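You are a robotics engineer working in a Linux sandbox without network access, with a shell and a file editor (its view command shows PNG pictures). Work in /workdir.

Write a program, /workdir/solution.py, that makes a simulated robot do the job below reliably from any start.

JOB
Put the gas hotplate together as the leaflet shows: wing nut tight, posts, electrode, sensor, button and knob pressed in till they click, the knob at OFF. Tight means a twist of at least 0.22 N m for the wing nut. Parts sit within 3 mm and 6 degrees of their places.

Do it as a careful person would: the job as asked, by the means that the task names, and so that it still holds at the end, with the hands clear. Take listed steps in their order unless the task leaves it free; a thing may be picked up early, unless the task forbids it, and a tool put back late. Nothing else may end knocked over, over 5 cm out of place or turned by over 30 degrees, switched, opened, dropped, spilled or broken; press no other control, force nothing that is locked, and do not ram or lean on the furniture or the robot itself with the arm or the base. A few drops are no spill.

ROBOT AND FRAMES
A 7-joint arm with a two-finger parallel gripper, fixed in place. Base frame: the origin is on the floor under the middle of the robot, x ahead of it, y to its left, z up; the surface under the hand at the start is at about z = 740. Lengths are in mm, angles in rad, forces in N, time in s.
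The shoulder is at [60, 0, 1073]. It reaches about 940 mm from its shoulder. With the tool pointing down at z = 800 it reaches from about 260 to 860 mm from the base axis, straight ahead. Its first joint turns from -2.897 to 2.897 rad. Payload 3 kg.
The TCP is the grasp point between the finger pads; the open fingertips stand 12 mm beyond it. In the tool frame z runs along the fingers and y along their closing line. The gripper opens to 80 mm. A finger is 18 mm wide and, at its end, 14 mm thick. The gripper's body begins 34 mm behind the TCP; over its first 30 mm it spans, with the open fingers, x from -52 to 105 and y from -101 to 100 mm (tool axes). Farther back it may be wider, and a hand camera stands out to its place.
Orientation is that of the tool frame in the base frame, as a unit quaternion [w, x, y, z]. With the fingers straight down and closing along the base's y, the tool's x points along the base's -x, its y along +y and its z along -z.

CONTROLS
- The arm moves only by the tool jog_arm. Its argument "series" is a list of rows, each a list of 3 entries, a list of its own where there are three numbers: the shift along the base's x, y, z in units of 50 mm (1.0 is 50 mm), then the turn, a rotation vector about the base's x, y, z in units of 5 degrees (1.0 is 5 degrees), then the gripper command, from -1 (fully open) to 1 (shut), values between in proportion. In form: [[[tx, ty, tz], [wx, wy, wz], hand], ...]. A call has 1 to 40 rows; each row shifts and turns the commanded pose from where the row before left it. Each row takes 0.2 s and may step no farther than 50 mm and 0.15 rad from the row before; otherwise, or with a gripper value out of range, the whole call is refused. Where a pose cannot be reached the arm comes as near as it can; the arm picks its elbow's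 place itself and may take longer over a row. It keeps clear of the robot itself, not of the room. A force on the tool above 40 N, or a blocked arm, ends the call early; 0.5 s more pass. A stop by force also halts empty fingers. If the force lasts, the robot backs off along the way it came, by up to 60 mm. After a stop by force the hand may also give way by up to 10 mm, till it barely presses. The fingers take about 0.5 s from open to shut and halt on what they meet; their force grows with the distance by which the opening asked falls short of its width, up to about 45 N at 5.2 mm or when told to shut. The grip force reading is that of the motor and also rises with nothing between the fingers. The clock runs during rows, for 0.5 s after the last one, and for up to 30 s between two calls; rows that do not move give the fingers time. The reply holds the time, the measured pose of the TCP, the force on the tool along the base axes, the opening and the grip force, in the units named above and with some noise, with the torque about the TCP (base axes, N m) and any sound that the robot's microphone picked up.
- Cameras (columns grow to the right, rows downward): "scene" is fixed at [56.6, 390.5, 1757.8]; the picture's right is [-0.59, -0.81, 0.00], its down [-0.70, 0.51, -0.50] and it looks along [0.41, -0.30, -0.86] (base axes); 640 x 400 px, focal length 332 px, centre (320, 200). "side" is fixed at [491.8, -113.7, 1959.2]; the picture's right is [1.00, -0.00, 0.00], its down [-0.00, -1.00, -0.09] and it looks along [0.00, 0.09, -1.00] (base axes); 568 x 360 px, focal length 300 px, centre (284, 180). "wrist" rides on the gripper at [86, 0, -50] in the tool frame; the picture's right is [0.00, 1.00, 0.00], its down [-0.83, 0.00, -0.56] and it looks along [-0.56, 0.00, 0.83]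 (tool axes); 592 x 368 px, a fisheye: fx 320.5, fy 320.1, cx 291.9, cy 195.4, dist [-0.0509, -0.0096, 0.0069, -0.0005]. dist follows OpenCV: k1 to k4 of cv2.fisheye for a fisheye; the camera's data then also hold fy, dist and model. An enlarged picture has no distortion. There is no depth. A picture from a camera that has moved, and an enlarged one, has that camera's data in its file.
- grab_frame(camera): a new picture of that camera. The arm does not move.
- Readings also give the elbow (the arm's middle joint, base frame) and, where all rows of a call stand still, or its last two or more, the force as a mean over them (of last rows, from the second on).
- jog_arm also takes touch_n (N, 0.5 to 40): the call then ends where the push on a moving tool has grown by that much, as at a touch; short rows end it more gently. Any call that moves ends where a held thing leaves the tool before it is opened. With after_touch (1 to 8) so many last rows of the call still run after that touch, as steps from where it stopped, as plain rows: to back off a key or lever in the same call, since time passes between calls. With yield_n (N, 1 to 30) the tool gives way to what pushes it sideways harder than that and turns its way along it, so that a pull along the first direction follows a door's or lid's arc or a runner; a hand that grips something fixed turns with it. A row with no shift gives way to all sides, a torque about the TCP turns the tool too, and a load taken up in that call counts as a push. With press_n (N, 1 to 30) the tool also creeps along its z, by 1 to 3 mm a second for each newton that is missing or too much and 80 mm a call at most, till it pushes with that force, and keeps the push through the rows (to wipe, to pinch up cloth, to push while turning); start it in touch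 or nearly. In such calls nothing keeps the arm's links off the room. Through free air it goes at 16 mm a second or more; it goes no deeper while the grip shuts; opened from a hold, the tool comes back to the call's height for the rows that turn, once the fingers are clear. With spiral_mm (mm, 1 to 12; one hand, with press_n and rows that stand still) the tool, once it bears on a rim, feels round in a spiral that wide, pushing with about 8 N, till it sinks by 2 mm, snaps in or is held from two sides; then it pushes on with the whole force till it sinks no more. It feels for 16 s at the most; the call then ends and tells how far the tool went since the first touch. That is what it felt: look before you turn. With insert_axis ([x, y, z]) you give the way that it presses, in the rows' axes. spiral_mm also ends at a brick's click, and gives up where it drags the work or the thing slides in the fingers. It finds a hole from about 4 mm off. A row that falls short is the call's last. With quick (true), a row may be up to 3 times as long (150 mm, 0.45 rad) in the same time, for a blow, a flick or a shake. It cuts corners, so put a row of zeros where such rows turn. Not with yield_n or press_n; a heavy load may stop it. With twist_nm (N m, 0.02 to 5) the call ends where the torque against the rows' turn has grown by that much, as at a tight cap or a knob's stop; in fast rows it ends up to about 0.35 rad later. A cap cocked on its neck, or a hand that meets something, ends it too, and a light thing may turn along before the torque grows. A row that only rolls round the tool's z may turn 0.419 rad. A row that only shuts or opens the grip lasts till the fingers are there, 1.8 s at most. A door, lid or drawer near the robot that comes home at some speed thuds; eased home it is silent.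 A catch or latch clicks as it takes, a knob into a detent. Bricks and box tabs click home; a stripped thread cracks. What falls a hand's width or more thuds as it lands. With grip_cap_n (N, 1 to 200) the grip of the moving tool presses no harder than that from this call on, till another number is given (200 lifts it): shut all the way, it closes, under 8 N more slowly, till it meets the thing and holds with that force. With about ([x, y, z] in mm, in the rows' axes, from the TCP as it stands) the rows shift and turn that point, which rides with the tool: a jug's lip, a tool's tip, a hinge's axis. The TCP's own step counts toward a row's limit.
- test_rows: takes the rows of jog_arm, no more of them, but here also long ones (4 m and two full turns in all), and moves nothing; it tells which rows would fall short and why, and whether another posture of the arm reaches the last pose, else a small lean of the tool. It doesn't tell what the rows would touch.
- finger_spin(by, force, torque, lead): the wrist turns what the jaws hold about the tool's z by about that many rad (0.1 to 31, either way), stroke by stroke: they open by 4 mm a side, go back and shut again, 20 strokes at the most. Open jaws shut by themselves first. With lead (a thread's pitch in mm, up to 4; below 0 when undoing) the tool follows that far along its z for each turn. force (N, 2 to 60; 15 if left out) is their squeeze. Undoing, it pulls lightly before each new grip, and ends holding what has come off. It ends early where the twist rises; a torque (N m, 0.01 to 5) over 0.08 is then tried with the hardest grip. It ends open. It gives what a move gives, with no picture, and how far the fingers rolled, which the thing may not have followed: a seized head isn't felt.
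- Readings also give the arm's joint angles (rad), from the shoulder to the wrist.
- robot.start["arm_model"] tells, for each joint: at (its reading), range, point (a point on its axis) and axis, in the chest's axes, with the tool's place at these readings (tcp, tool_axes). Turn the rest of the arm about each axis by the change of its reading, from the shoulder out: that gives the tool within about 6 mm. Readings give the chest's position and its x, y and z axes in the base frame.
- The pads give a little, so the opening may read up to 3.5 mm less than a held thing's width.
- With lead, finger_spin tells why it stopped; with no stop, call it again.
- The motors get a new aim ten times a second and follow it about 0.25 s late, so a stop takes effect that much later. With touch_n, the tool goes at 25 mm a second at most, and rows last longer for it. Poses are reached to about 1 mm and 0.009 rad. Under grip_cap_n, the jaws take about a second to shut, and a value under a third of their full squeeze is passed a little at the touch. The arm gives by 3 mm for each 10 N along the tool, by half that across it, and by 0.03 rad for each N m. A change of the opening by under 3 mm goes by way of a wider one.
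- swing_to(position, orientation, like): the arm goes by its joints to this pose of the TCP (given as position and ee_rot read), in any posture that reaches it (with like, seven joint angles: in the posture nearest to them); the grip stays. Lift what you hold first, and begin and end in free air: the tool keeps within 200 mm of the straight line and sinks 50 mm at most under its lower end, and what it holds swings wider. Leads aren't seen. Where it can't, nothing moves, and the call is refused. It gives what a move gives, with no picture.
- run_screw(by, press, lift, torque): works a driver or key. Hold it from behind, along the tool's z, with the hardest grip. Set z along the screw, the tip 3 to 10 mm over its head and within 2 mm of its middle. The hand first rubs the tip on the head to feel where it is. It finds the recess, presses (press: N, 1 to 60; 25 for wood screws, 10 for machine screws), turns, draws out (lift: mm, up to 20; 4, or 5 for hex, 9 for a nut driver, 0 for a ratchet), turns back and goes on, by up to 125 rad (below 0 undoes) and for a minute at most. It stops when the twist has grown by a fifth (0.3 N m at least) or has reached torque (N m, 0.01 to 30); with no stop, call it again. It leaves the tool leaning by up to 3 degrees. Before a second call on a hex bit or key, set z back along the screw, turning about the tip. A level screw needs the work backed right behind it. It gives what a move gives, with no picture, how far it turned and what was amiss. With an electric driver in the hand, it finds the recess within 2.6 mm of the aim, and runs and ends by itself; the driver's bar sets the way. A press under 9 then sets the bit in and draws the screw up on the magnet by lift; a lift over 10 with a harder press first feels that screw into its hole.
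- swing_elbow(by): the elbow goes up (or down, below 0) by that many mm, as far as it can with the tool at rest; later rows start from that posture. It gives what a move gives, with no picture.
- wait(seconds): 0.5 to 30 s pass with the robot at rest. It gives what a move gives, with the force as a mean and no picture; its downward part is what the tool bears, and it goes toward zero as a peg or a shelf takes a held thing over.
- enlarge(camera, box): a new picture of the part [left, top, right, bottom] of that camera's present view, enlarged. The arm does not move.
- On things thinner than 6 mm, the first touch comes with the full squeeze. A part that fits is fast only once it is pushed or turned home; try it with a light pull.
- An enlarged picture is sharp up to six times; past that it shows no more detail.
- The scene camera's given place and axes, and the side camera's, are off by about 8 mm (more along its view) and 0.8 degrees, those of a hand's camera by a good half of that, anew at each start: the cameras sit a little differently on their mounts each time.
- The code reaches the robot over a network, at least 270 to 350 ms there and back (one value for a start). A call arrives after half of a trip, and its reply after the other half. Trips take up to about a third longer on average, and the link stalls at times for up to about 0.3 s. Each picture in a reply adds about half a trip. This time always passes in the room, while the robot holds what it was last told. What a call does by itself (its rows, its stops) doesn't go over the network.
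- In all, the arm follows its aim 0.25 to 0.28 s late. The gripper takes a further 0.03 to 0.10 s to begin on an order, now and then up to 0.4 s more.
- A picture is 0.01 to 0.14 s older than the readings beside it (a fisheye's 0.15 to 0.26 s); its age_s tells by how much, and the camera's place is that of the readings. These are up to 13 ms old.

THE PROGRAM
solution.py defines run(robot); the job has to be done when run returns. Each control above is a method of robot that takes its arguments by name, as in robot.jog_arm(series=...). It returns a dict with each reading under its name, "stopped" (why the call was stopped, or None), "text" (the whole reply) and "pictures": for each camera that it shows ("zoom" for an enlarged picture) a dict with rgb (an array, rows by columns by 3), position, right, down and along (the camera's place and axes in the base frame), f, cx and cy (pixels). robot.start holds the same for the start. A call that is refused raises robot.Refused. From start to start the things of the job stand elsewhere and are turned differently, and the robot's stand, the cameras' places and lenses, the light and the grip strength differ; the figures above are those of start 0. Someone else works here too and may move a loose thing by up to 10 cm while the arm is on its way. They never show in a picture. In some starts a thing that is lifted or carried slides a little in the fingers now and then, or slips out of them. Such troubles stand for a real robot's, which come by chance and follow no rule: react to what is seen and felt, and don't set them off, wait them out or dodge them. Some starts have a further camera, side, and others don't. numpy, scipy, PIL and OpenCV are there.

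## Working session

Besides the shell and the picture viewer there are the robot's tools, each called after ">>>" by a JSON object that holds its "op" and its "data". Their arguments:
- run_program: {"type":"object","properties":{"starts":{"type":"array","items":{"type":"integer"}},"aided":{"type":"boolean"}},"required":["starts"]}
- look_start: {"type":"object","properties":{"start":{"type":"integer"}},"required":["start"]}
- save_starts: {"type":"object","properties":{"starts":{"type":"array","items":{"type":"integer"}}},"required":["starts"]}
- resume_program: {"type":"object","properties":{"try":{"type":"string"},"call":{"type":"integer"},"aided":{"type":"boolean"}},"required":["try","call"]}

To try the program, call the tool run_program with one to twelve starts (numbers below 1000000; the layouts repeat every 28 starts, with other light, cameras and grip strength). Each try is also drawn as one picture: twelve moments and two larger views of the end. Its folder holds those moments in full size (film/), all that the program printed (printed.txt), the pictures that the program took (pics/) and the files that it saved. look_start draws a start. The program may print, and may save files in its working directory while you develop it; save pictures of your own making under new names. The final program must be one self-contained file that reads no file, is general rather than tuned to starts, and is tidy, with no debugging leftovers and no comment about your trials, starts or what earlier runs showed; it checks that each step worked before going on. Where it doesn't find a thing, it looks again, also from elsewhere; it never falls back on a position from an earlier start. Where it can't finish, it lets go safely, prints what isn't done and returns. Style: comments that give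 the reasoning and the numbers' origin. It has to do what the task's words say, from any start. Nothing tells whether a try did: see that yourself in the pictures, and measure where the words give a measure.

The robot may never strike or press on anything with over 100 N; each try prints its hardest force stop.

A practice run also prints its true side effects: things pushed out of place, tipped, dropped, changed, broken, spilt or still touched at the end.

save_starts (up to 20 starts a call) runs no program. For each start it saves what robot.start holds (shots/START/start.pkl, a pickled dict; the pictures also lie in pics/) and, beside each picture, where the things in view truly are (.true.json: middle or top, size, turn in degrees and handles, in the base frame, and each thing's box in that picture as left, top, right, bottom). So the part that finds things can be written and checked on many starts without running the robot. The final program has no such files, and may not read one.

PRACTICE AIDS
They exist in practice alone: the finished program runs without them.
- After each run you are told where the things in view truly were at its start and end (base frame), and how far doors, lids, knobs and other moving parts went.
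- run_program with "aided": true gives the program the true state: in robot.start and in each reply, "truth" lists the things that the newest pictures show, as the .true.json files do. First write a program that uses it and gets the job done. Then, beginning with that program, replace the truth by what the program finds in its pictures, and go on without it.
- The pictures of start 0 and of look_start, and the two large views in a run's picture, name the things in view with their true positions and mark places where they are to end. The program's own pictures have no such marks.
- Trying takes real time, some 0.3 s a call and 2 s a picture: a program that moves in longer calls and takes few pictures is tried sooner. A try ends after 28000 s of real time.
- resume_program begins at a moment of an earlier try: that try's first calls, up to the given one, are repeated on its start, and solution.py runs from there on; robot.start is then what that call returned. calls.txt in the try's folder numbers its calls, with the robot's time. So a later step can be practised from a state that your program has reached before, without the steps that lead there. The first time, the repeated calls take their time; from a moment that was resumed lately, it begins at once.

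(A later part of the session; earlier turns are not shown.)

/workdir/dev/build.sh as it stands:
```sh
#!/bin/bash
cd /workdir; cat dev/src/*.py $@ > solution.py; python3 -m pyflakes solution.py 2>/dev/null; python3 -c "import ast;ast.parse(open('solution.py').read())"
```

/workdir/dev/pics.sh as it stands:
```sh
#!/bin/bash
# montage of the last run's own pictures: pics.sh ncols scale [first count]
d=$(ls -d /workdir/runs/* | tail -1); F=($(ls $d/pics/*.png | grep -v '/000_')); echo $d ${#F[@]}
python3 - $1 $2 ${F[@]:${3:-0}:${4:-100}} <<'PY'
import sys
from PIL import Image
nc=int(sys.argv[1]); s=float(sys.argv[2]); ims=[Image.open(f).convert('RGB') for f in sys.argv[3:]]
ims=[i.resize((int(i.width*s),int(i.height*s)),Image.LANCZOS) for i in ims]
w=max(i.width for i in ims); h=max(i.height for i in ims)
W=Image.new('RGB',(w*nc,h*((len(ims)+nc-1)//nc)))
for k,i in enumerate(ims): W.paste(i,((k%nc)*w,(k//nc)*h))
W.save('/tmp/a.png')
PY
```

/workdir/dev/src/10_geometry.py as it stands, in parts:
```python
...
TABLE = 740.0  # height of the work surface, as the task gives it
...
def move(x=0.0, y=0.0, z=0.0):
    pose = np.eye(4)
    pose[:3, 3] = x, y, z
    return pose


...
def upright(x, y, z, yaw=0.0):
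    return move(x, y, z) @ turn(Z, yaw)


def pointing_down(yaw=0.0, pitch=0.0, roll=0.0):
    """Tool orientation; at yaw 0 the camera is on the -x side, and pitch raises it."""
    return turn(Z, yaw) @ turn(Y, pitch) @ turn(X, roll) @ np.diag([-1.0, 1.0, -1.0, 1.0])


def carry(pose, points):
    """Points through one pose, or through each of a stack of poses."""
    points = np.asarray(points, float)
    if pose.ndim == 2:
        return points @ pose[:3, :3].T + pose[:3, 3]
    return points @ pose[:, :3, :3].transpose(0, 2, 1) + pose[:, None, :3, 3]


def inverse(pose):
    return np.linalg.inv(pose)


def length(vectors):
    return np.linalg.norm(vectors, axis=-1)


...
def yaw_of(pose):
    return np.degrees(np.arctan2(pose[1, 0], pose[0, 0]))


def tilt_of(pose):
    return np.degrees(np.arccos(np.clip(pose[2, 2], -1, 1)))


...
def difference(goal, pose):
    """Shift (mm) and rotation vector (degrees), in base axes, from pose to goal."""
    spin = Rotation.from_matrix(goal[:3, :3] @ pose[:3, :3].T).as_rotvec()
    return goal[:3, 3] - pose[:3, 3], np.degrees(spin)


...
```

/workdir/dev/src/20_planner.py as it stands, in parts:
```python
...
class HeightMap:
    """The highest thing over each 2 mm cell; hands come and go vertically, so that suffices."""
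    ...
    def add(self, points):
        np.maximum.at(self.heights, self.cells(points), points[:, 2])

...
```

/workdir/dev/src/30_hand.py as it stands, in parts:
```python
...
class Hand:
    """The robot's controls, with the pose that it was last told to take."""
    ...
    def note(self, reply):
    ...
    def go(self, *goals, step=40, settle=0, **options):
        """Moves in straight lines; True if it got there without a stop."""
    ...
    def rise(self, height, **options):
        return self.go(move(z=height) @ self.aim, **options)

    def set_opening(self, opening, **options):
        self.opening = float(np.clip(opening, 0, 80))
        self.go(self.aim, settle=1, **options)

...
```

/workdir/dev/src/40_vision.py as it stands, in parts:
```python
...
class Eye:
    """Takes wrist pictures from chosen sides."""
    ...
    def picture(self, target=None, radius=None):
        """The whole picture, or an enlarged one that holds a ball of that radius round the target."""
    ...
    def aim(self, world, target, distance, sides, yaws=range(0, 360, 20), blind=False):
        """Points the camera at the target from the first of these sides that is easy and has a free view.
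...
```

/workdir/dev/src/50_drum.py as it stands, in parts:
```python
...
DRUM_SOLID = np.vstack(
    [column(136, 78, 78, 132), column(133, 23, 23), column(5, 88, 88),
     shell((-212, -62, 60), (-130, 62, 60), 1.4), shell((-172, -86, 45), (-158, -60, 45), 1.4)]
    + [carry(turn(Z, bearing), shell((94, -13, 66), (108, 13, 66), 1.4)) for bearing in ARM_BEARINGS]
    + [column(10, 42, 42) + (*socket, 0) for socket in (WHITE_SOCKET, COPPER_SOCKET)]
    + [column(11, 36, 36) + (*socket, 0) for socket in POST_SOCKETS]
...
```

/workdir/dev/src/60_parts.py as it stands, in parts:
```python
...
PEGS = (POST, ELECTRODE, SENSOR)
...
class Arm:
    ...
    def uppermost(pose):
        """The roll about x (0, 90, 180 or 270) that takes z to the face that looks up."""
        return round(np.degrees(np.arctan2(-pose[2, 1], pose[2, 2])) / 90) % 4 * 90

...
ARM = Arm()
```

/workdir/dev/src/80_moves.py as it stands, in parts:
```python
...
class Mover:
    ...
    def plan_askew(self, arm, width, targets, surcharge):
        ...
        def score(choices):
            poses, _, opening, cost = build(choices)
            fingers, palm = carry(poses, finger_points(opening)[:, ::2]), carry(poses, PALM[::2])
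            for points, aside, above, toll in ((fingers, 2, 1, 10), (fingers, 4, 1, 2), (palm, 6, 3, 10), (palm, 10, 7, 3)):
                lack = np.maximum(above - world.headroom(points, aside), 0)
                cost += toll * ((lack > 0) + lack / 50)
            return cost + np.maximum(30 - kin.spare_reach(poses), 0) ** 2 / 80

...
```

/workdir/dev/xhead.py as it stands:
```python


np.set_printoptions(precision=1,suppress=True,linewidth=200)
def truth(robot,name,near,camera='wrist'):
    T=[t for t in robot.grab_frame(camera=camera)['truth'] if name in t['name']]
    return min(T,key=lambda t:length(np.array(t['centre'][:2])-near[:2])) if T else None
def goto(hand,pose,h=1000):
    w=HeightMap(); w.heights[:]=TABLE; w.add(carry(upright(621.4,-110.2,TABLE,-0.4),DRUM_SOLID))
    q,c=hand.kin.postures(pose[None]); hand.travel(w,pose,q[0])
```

```bash
cd /workdir; sed -i 's|return cost + np.maximum(30 - kin.spare_reach(poses), 0) \*\* 2 / 80|spare = kin.spare_reach(poses)\n            return cost + np.maximum(30 - spare, 0) ** 2 / 80 + 15 * (spare < 7)|' dev/src/80_moves.py
cat > dev/dbg.py <<'E'


# ---- dev instrumentation
import time as _time, traceback as _tb, pickle as _pk
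np.set_printoptions(precision=1,suppress=True,linewidth=220)
_S=dict(calls=0,t=0,truth=[],aided=False,views=[])
def _wrap(cls,name,after=None,before=None):
    old=getattr(cls,name)
    def new(self,*a,**k):
        if before: before(self,*a,**k)
        r=old(self,*a,**k)
        if after: after(self,r,*a,**k)
        return r
    setattr(cls,name,new)
def _p(*a): print('   [%d %.0fs]'%(_S['calls'],_S['t']),*a)
class _Robot:
    def __init__(s,r): s._r=r; s.start=r.start; s.Refused=r.Refused; _S['aided']='truth' in r.start
    def __getattr__(s,n):
        f=getattr(s._r,n)
        def g(**k):
            r=f(**k); _S['calls']+=1; _S['t']=r.get('time_s',_S['t'])
            if 'truth' in r: _S['truth']=r['truth']
            for l in r['text'].split('\n'):
                if l.startswith('heard') : _p(l)
            if r['stopped'] and 'touch_n' not in k: _p(n,'STOPPED',r['stopped'])
            if n=='finger_spin' or 'spiral_mm' in k: _p(n,[l for l in r['text'].split('\n') if not l.startswith(('joint','elbow','chest','ee_rot','time'))])
            return r
        return g
_NAMES={'hub':'hub','cover':'cover','wing nut':'wing nut','button':'button','knob':'knob','post':'post','electrode':'electrode','sensor':'sensor','burner arm':'burner arm','plate':'crepe'}
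def _true(kind,pose):
    if not _S['aided'] or kind.name not in _NAMES: return ''
    c=carry(pose,(0,0,-5.5) if kind is ARM else (0,0,(kind.solid[:,2].min()*(kind in PEGS)+kind.solid[:,2].max())/2))
    T=[t for t in _S['truth'] if _NAMES[kind.name] in t['name']]
    if not T: return 'no truth'
    t=min(T,key=lambda t:length(np.array(t['centre'])-c))
    return 'true-est %s yaw %s/%.0f tilt %s/%.0f'%(np.array(t['centre'])-c,t['yaw'],yaw_of(pose),t['tilt'],tilt_of(pose))
def _loc(S,p): return carry(inverse(S.drum),p.centre).round()
_wrap(Scene,'calibrate',lambda s,r:_p('drum',s.drum[:3,3],'%.2f'%yaw_of(s.drum),'mount',s.eye.mount[:3,3],difference(s.eye.mount,np.eye(4))[1],'table',s.table_half))
_wrap(Scene,'take_stock',lambda s,r,v:_p('stock',' '.join('%s%s'%(p.kind.name[-4:],_loc(s,p)[:2].astype(int)) for p in s.parts if not p.fitted)))
_wrap(Scene,'locate',lambda s,p,*a:_p('located',p.kind.name,_loc(s,p),('roll %d flat %s'%(ARM.uppermost(p.pose),p.flat)) if p.kind is ARM else '',_true(p.kind,p.pose)))
_wrap(Scene,'search',lambda s,r,k,v,w,c=None,reach=0,**kw:(c is not None and (not r or reach>50)) and _p('search',k.name,reach,len(r)))
_wrap(Scene,'check_drum',lambda s,r:_p('drum',s.drum[:3,3],'%.2f'%yaw_of(s.drum)))
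_wrap(Mover,'lower',lambda s,r,g,f,**k:_p('lower %.1f N gap %.1f'%(f,r),s.hand.force,'w',s.hand.width))
def _g(s,part,T,w): _p('grasp',part.kind.name,'cost %.1f tilt %.0f open %.0f'%(T.cost,180-tilt_of(T.pose),T.opening),('askew',s.debug) if T.askew else '')
_wrap(Mover,'grasp',lambda s,r,*a:_p('held w',s.hand.width),_g)
def _f(s,goal,part,*a):
    if _S['aided']:
        s.hand.robot.grab_frame(camera='wrist'); _p('in hand',_true(part.kind,s.hand.pose@inverse(s.grip)),'w',s.hand.width)
_wrap(Mover,'fetch',_f)
_wrap(Assembly,'plan_arm',lambda s,r,a:_p('plan',r[0]))
_run=run
def run(robot):
    t0=_time.process_time()
    try: _run(_Robot(robot))
    except Exception: print(_tb.format_exc()[-1500:])
    _p('end cpu %.0f'%(_time.process_time()-t0))
E
dev/build.sh dev/dbg.py
```

```text
(no output)
```

>>> {"op": "run_program", "data": {"starts": [1], "aided": true}}

```text
start 1: the program ran to its end; ended at 440 s after 212 calls; force stops 0; side effects: none; picture: runs/027_start1/film.png
truly, at the start (base frame, mm): gas hotplate drum middle [485.0, -259.0, 784.0], turned -135.0 degrees; burner hub middle [518.0, 68.0, 754.0], turned 142.0 degrees; burner arm middle [276.0, -347.0, 759.0], turned 35.0 degrees; burner arm middle [294.0, -445.0, 762.0], turned -96.0 degrees; burner arm middle [388.0, -663.0, 747.0], turned -11.0 degrees; burner arm middle [497.0, -543.0, 747.0], turned 78.0 degrees; burner arm middle [371.0, -493.0, 762.0], turned -136.0 degrees; burner arm middle [402.0, -524.0, 762.0], turned -136.0 degrees; burner cover middle [775.0, 264.0, 745.0], turned -136.0 degrees; crepe plate middle [795.0, -31.0, 752.0], turned -142.0 degrees; wing nut middle [617.0, 115.0, 749.0], turned -153.0 degrees; plate post middle [201.0,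 -539.0, 788.0], turned -153.0 degrees; plate post middle [221.0, -579.0, 788.0], turned -153.0 degrees; plate post middle [242.0, -619.0, 788.0], turned -153.0 degrees; spark electrode middle [180.0, -499.0, 776.0], turned -153.0 degrees; flame sensor middle [159.0, -459.0, 776.0], turned -153.0 degrees
truly, at the end (base frame, mm): gas hotplate drum middle [485.0, -259.0, 784.0], turned -135.0 degrees; burner hub middle [512.0, -286.0, 776.0], turned 105.0 degrees; burner arm middle [557.0, -242.0, 792.0], turned 45.0 degrees; burner arm middle [529.0, -348.0, 792.0], turned -75.0 degrees; burner arm middle [388.0, -663.0, 747.0], turned -11.0 degrees; burner arm middle [497.0, -543.0, 747.0], turned 78.0 degrees; burner arm middle [468.0, -331.0, 792.0], turned -135.0 degrees; burner arm middle [402.0, -525.0, 762.0], turned -136.0 degrees; burner cover middle [775.0, 264.0, 745.0], turned -136.0 degrees; crepe plate middle [795.0, -31.0, 752.0], turned -142.0 degrees; wing nut middle [617.0, 115.0, 749.0], turned -153.0 degrees; plate post middle [201.0, -539.0, 788.0], turned -153.0 degrees; plate post middle [221.0, -579.0, 788.0], turned -153.0 degrees; plate post middle [242.0, -619.0, 788.0], turned -153.0 degrees; gas knob middle [663.0, 169.0, 751.0], turned 24.0 degrees; burner arm rest middle [326.0, -445.0, 750.0], turned 134.0 degrees

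   [106 229s] search burner arm 130 1
   [110 236s] located burner arm [  47. -245.   28.] roll 0 flat False true-est [-0.6 -0.9 -0.1] yaw -136.0/-136 tilt 0/0
   [110 236s] plan seat
   [110 236s] grasp burner arm cost 0.3 tilt 0 open 26 
   [115 249s] held w 13.6
   [119 255s] in hand true-est [-0.5 -0.3  0.7] yaw -135.0/-135 tilt 0/0 w 13.6
   [120 259s] lower 3.0 N gap 0.4 [-0.3  0.4  0.5] w 13.6
   [124 265s] drum [ 512.7 -286.   739.8] -45.25
burner arm 3: done
   [128 272s] located burner arm [  91. -246.   28.] roll 0 flat False true-est [-0.1 -0.2 -0.3] yaw -136.0/-136 tilt 0/0
   [128 272s] plan seat
   [128 272s] grasp burner arm cost 0.6 tilt 0 open 39 
   [134 286s] held w 13.2
   [138 293s] in hand true-est [-1.1 -0.1  0.1] yaw 165.0/165 tilt 0/0 w 13.2
   [139 296s] lower 3.0 N gap 8.6 [-0.5 -0.2  0.2] w 13.2
burner arm 4: the spigot does not go into the hub
   [144 306s] lower 3.0 N gap -0.3 [0.2 0.2 1.3] w 13.2
   [150 316s] located burner arm [  90. -246.   27.] roll 0 flat False true-est [ 0.  -0.8  0.3] yaw -136.0/-136 tilt 0/0
   [150 316s] plan seat
   [150 316s] grasp burner arm cost 0.6 tilt 0 open 39 
   [156 330s] held w 13.3
   [160 336s] in hand true-est [-0.7 -0.3 -2.9] yaw 165.0/165 tilt 0/0 w 13.3
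   [161 339s] lower 3.0 N gap 7.8 [ 1.2  1.4 -0.8] w 13.3
burner arm 4: the spigot does not go into the hub
   [166 349s] lower 3.0 N gap 7.3 [-0.1 -0.1  0.6] w 13.3
   [172 359s] located burner arm [  91. -246.   27.] roll 0 flat False true-est [ 0.2 -0.2  0.2] yaw -136.0/-136 tilt 0/0
   [172 359s] plan seat
   [172 359s] grasp burner arm cost 0.6 tilt 0 open 39 
   [178 372s] held w 13.6
   [182 379s] in hand true-est [-0.6 -0.2  0.9] yaw 165.0/165 tilt 0/0 w 13.6
   [183 382s] lower 3.0 N gap 6.3 [ 0.8 -0.3 -0.1] w 13.6
burner arm 4: the spigot does not go into the hub
   [188 392s] lower 3.0 N gap 0.6 [0.1 0.  0.1] w 13.6
   [194 402s] located burner arm [  91. -246.   28.] roll 0 flat False true-est [-0.2 -0.1 -0.2] yaw -136.0/-136 tilt 0/0
   [194 402s] plan seat
   [194 402s] grasp burner arm cost 0.6 tilt 0 open 39 
   [200 416s] held w 13.6
   [204 423s] in hand true-est [-0.3  0.2  0.6] yaw 165.0/165 tilt 0/0 w 13.6
   [205 426s] lower 3.0 N gap 3.0 [ 0.3 -1.1 -0.1] w 13.6
burner arm 4: the spigot does not go into the hub
   [210 436s] lower 3.0 N gap 0.8 [-0.8 -0.3  0.4] w 13.6
Not done: burner arm 4, burner arm 5, burner arm 6, cover, wing nut, electrode, sensor, post, post, post, button, knob
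   [212 440s] end cpu 91
```

```bash
cd /workdir; head -50 runs/027_start1/printed.txt | cut -c1-200; sed -n 136,141p runs/027_start1/calls.txt | cut -c1-300
```

```text
   [16 31s] drum [ 512.7 -286.   739.8] -45.25 mount [ 2.4 -0.2 -2.5] [ 1.  -0.2  0.3] table [385.6 627.9]
   [36 64s] stock flet[227 294] late[ 17 380] rack[ -41 -399] nsor[-126 -372] rode[ -83 -385] post[ -41 -399] post[   2 -413] post[  45 -427] tray[ -19 -243] hub[-248  253] over[-206  572] knob[-217  
survey: done
   [38 98s] located hub [-249.  253.   28.]  true-est [ 0.6 -0.5 -0. ] yaw 142.0/-38 tilt 0/0
   [38 98s] grasp hub cost 4.4 tilt 0 open 80 
   [44 113s] held w 58.6
   [48 119s] in hand true-est [ 0.4  0.3 -0.7] yaw 105.0/-75 tilt 0/0 w 58.6
   [49 125s] lower 4.0 N gap -0.7 [ 0.2 -0.7 -2.2] w 58.6
hub: done
   [56 135s] located burner arm [-124. -208.   24.] roll 0 flat False true-est [-0.4 -1.3  0.8] yaw 35.0/35 tilt 20/20
   [56 135s] plan seat
   [56 135s] grasp burner arm cost 1.5 tilt 32 open 39 
   [62 148s] held w 13.6
   [66 154s] in hand true-est [-1.7 -1.1 -2.2] yaw 45.0/45 tilt 3/0 w 13.6
   [67 157s] lower 3.0 N gap 1.9 [-0.5 -0.8 -1.2] w 13.6
   [71 163s] drum [ 512.7 -286.   739.8] -45.25
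burner arm 1: done
   [75 170s] located burner arm [ -41. -267.   28.] roll 0 flat False true-est [ 0.2 -0.4 -0.3] yaw -96.0/-96 tilt 0/0
   [75 170s] plan seat
   [75 170s] grasp burner arm cost 0.7 tilt 0 open 39 
   [81 184s] held w 13.4
   [85 190s] in hand true-est [ 0.  -0.6 -0.3] yaw -75.0/-75 tilt 0/0 w 13.4
   [86 194s] lower 3.0 N gap 0.7 [ 0.4 -0.3 -0.5] w 13.4
   [90 200s] drum [ 512.7 -286.   739.8] -45.25
burner arm 2: done
   [94 208s] located burner arm [  16. -284.   12.] roll 180 flat False true-est [48.7  4.9  5.2] yaw -136.0/134 tilt 0/180
   [94 208s] plan bed
   [94 208s] grasp burner arm cost 8.8 tilt 12 open 39 
burner arm 3: the burner arm has been moved
   [104 225s] search burner arm 20 0
   [106 229s] search burner arm 130 1
   [110 236s] located burner arm [  47. -245.   28.] roll 0 flat False true-est [-0.6 -0.9 -0.1] yaw -136.0/-136 tilt 0/0
   [110 236s] plan seat
   [110 236s] grasp burner arm cost 0.3 tilt 0 open 26 
   [115 249s] held w 13.6
   [119 255s] in hand true-est [-0.5 -0.3  0.7] yaw -135.0/-135 tilt 0/0 w 13.6
   [120 259s] lower 3.0 N gap 0.4 [-0.3  0.4  0.5] w 13.6
   [124 265s] drum [ 512.7 -286.   739.8] -45.25
burner arm 3: done
   [128 272s] located burner arm [  91. -246.   28.] roll 0 flat False true-est [-0.1 -0.2 -0.3] yaw -136.0/-136 tilt 0/0
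   [128 272s] plan seat
   [128 272s] grasp burner arm cost 0.6 tilt 0 open 39 
   [134 286s] held w 13.2
   [138 293s] in hand true-est [-1.1 -0.1  0.1] yaw 165.0/165 tilt 0/0 w 13.2
   [139 296s] lower 3.0 N gap 8.6 [-0.5 -0.2  0.2] w 13.2
burner arm 4: the spigot does not go into the hub
   [144 306s] lower 3.0 N gap -0.3 [0.2 0.2 1.3] w 13.2
   [150 316s] located burner arm [  90. -246.   27.] roll 0 flat False true-est [ 0.  -0.8  0.3] yaw -136.0/-136 tilt 0/0
   [150 316s] plan seat
   [150 316s] grasp burner arm cost 0.6 tilt 0 open 39 
136 291.3 s swing_to
137 292.7 s jog_arm
138 293.1 s grab_frame
139 295.6 s jog_arm
140 297.3 s jog_arm
141 299.2 s jog_arm
```

View /workdir/runs/027_start1/film.png

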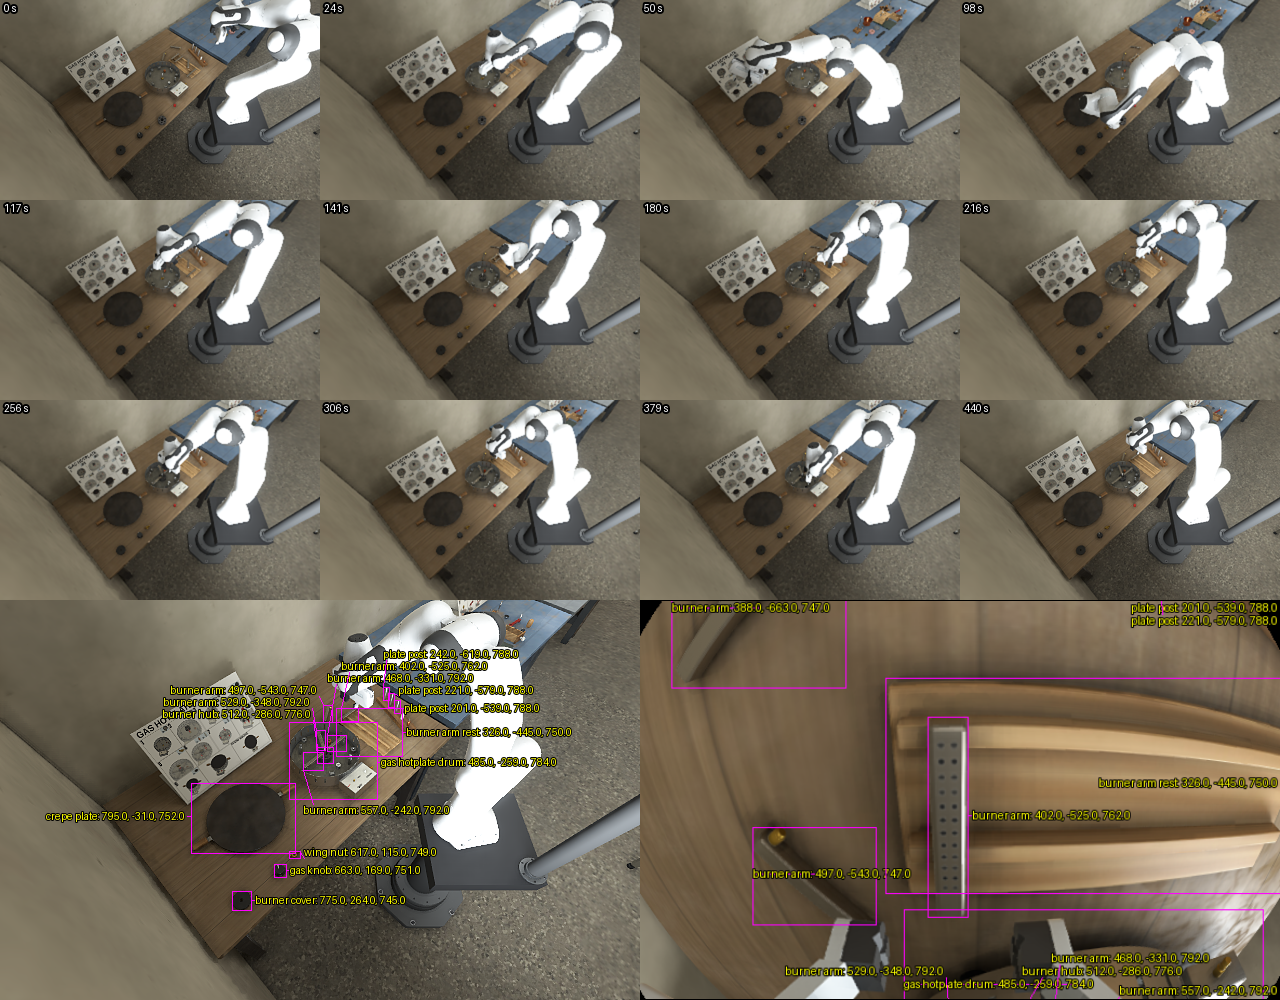

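```bash
cd /workdir; cat > dev/x1.py <<'E'
def run(robot):
    hand=Hand(robot); eye=Eye(hand)
    goto(hand,move(560,200,1050)@pointing_down(0))
    t=truth(robot,'crepe',np.array([624,279])); print(t)
    Pl=upright(624.3,279,TABLE,-93)
    w=HeightMap(); w.add(carry(upright(621.4,-110.2,TABLE,-0.4),DRUM_SOLID))
    c=carry(Pl,(165,0,15)); eye.aim(w,c,170,[(180,55),(180,45)]); eye.picture(c,55)
    eye.aim(w,c,170,[(90,45),(120,45)]); eye.picture(c,55)
    for depth in (15,):
        P=Pl@move(180,0,depth+12)@pointing_down(90)
        goto(hand,move(z=60)@P); print(hand.go(move(z=-6)@P,step=3,touch_n=3),hand.pose[:3,3],P[:3,3])
        hand.rise(0.7); hand.set_opening(0); r=hand.note(robot.wait(seconds=1)); print('w',hand.width,r['gripper_force'],hand.force)
        for k in (2,3,4,6,10,20):
            hand.rise(k,step=2); r=hand.note(robot.wait(seconds=1)); t=truth(robot,'crepe',c,'scene'); print(k,hand.pose[2,3],'tilt %.1f'%(180-tilt_of(hand.pose)),hand.width,hand.force,r['wrist_torque'],t['centre'],t['tilt'])
            if hand.width<40: return
        for k in range(3):
            r=hand.note(robot.wait(seconds=8)); t=truth(robot,'crepe',c,'scene'); print('wait',hand.width,hand.force,r['wrist_torque'],t['centre'],t['tilt'])
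        for st in (4,10):
            hand.go(move(y=40)@hand.aim,hand.aim,step=st); t=truth(robot,'crepe',c,'scene'); print('move',st,hand.width,hand.force,t['centre'],t['tilt'])
        hand.go(P,step=2); hand.set_opening(80); hand.rise(60)
E
dev/build.sh dev/xhead.py dev/x1.py
```

```text
(no output)
```

>>> {"op": "run_program", "data": {"starts": [0], "aided": true}}

```text
start 0: the program ran to its end; ended at 29 s after 15 calls; force stops 0; side effects: none; picture: runs/028_start0/film.png
truly, at the start (base frame, mm): gas hotplate drum middle [583.0, -110.0, 784.0], turned -91.0 degrees; burner hub middle [386.0, 81.0, 754.0], turned -75.0 degrees; burner arm middle [395.0, -299.0, 747.0], turned 166.0 degrees; burner arm middle [626.0, -528.0, 747.0], turned 130.0 degrees; burner arm middle [798.0, -392.0, 747.0], turned -167.0 degrees; burner arm middle [352.0, -146.0, 747.0], turned 62.0 degrees; burner arm middle [587.0, -309.0, 762.0], turned -119.0 degrees; burner arm middle [736.0, -325.0, 751.0], turned 5.0 degrees; burner cover middle [393.0, 428.0, 745.0], turned -42.0 degrees; crepe plate middle [624.0, 279.0, 752.0], turned -93.0 degrees; wing nut middle [394.0, 238.0, 749.0], turned -71.0 degrees; plate post middle [565.0, -444.0, 788.0], turned -94.0 degrees; plate post middle [609.0, -448.0, 788.0], turned -94.0 degrees; plate post middle [654.0, -451.0, 788.0], turned -94.0 degrees; spark electrode middle [520.0, -441.0, 776.0], turned -94.0 degrees; flame sensor middle [475.0, -438.0, 776.0], turned -94.0 degrees
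truly, at the end (base frame, mm): gas hotplate drum middle [583.0, -110.0, 784.0], turned -91.0 degrees; burner hub middle [386.0, 81.0, 754.0], turned -75.0 degrees; burner arm middle [395.0, -299.0, 747.0], turned 166.0 degrees; burner arm middle [626.0, -528.0, 747.0], turned 130.0 degrees; burner arm middle [798.0, -392.0, 747.0], turned -167.0 degrees; burner arm middle [352.0, -146.0, 747.0], turned 62.0 degrees; burner arm middle [587.0, -309.0, 762.0], turned -119.0 degrees; burner arm middle [736.0, -325.0, 751.0], turned 5.0 degrees; burner cover middle [393.0, 428.0, 745.0], turned -42.0 degrees; crepe plate middle [624.0, 279.0, 752.0], turned -93.0 degrees; wing nut middle [394.0, 238.0, 749.0], turned -71.0 degrees; plate post middle [565.0, -444.0, 788.0], turned -94.0 degrees; plate post middle [609.0, -448.0, 788.0], turned -94.0 degrees; plate post middle [654.0, -451.0, 788.0], turned -94.0 degrees; gas knob middle [425.0, 326.0, 751.0], turned 32.0 degrees; red spark button middle [455.0, 63.0, 748.0], turned -90.0 degrees
{'name': 'crepe plate', 'centre': [624.0, 279.0, 752.0], 'size': [416.0, 280.0, 24.0], 'yaw': -93.0, 'tilt': 0, 'foot_top_z': [740.0, 764.0]}
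False [615.   99.6 783.7] [614.9  99.2 767. ]
w 0.2 34.7 [ 0.2 -0.   0.1]
2 786.0 tilt 0.0 0.2 [-0.1 -0.2  0.1] [-0.04, -0.01, 0.02] [624.0, 279.0, 752.0] 0
```

```bash
cd /workdir; dev/pics.sh 3 0.8 1 2
```

```text
/workdir/runs/028_start0 4
```

View /tmp/a.png

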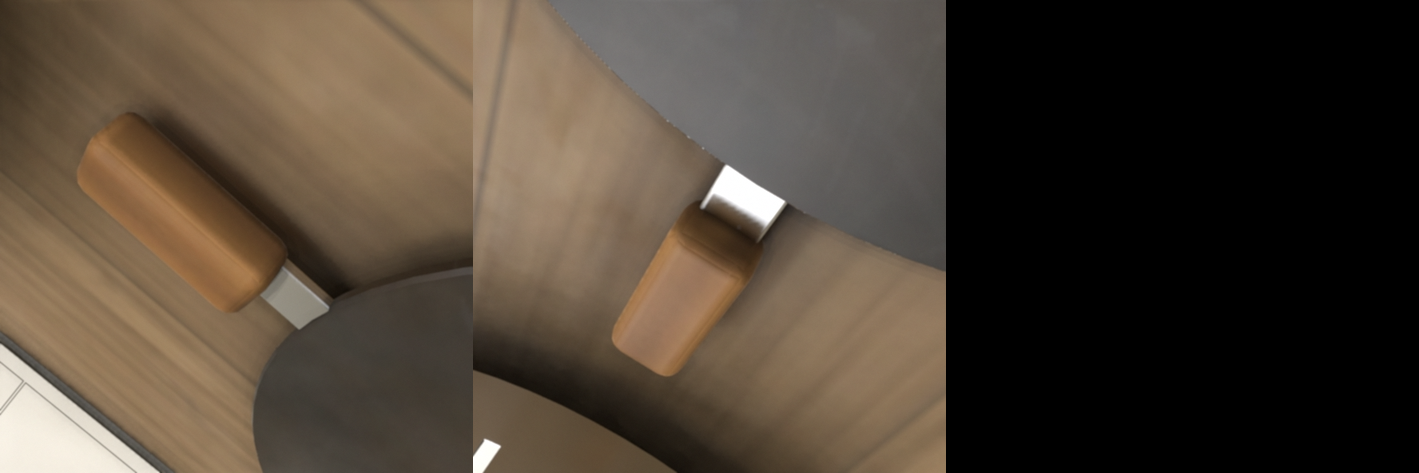

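```bash
cd /workdir; sed -i 's/P=Pl@move(180,0,depth+12)/P=Pl@move(-180,0,depth+12)/; /eye.aim(w,c,170/d; s/c=carry(Pl,(165,0,15)).*/c=carry(Pl,(165,0,15))/' dev/x1.py; sed -i 's/^    for depth in (15,):/    c=carry(Pl,(165,0,15))\n    for depth in (15,):/' dev/x1.py;  dev/build.sh dev/xhead.py dev/x1.py
```

```text
(no output)
```

>>> {"op": "run_program", "data": {"starts": [0], "aided": true}}

```text
start 0: the program ran to its end; ended at 89 s after 38 calls; force stops 0; side effects: none; picture: runs/029_start0/film.png
truly, at the start (base frame, mm): gas hotplate drum middle [583.0, -110.0, 784.0], turned -91.0 degrees; burner hub middle [386.0, 81.0, 754.0], turned -75.0 degrees; burner arm middle [395.0, -299.0, 747.0], turned 166.0 degrees; burner arm middle [626.0, -528.0, 747.0], turned 130.0 degrees; burner arm middle [798.0, -392.0, 747.0], turned -167.0 degrees; burner arm middle [352.0, -146.0, 747.0], turned 62.0 degrees; burner arm middle [587.0, -309.0, 762.0], turned -119.0 degrees; burner arm middle [736.0, -325.0, 751.0], turned 5.0 degrees; burner cover middle [393.0, 428.0, 745.0], turned -42.0 degrees; crepe plate middle [624.0, 279.0, 752.0], turned -93.0 degrees; wing nut middle [394.0, 238.0, 749.0], turned -71.0 degrees; plate post middle [565.0, -444.0, 788.0], turned -94.0 degrees; plate post middle [609.0, -448.0, 788.0], turned -94.0 degrees; plate post middle [654.0, -451.0, 788.0], turned -94.0 degrees; spark electrode middle [520.0, -441.0, 776.0], turned -94.0 degrees; flame sensor middle [475.0, -438.0, 776.0], turned -94.0 degrees
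truly, at the end (base frame, mm): gas hotplate drum middle [583.0, -110.0, 784.0], turned -91.0 degrees; burner hub middle [386.0, 81.0, 754.0], turned -75.0 degrees; burner arm middle [395.0, -299.0, 747.0], turned 166.0 degrees; burner arm middle [626.0, -528.0, 747.0], turned 130.0 degrees; burner arm middle [798.0, -392.0, 747.0], turned -167.0 degrees; burner arm middle [352.0, -146.0, 747.0], turned 62.0 degrees; burner arm middle [587.0, -309.0, 762.0], turned -119.0 degrees; burner arm middle [736.0, -325.0, 751.0], turned 5.0 degrees; burner cover middle [393.0, 428.0, 745.0], turned -42.0 degrees; crepe plate middle [623.0, 278.0, 752.0], turned -93.0 degrees; wing nut middle [394.0, 238.0, 749.0], turned -71.0 degrees; plate post middle [565.0, -444.0, 788.0], turned -94.0 degrees; plate post middle [609.0, -448.0, 788.0], turned -94.0 degrees; plate post middle [654.0, -451.0, 788.0], turned -94.0 degrees; gas knob middle [425.0, 326.0, 751.0], turned 32.0 degrees; hotplate leaflet middle [918.0, 134.0, 873.0], turned -86.0 degrees
{'name': 'crepe plate', 'centre': [624.0, 279.0, 752.0], 'size': [416.0, 280.0, 24.0], 'yaw': -93.0, 'tilt': 0, 'foot_top_z': [740.0, 764.0]}
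False [634.1 457.8 765.2] [633.7 458.8 767. ]
w 53.9 44.5 [-1.7  1.7  2.4]
2 765.5 tilt 0.3 53.9 [-0.3 -0.1 -2.8] [-0.02, -0.03, -0.1] [624.0, 278.0, 752.0] 0
3 767.8 tilt 0.6 53.9 [-0.1 -1.2 -5.6] [0.3, 0.01, -0.07] [623.0, 278.0, 753.0] 0
4 772.2 tilt 1.2 53.9 [-0.1  0.8 -6.2] [0.68, -0.05, -0.07] [623.0, 278.0, 755.0] 1
6 776.7 tilt 1.7 53.9 [-0.1  0.6 -7.6] [1.04, -0.05, -0.09] [624.0, 279.0, 757.0] 2
10 788.9 tilt 0.1 54.1 [ 0.2  0.4 -8. ] [1.17, -0.04, -0.01] [624.0, 280.0, 761.0] 4
20 810.2 tilt 0.5 54.5 [ 0.  -0.7 -6.6] [0.43, 0.01, -0.01] [624.0, 280.0, 771.0] 7
wait 54.5 [-0.1 -0.9 -6.6] [0.38, 0.03, 0.01] [624.0, 280.0, 771.0] 7
wait 54.5 [-0.1 -0.4 -6.6] [0.41, 0.0, -0.03] [624.0, 280.0, 771.0] 7
wait 54.5 [-0.1 -0.3 -6.5] [0.43, -0.01, 0.01] [624.0, 280.0, 771.0] 7
move 4 54.2 [-0.1 -0.4 -5.1] [623.0, 280.0, 770.0] 7
move 10 54.2 [-0.2  0.8 -5. ] [624.0, 281.0, 769.0] 6
```

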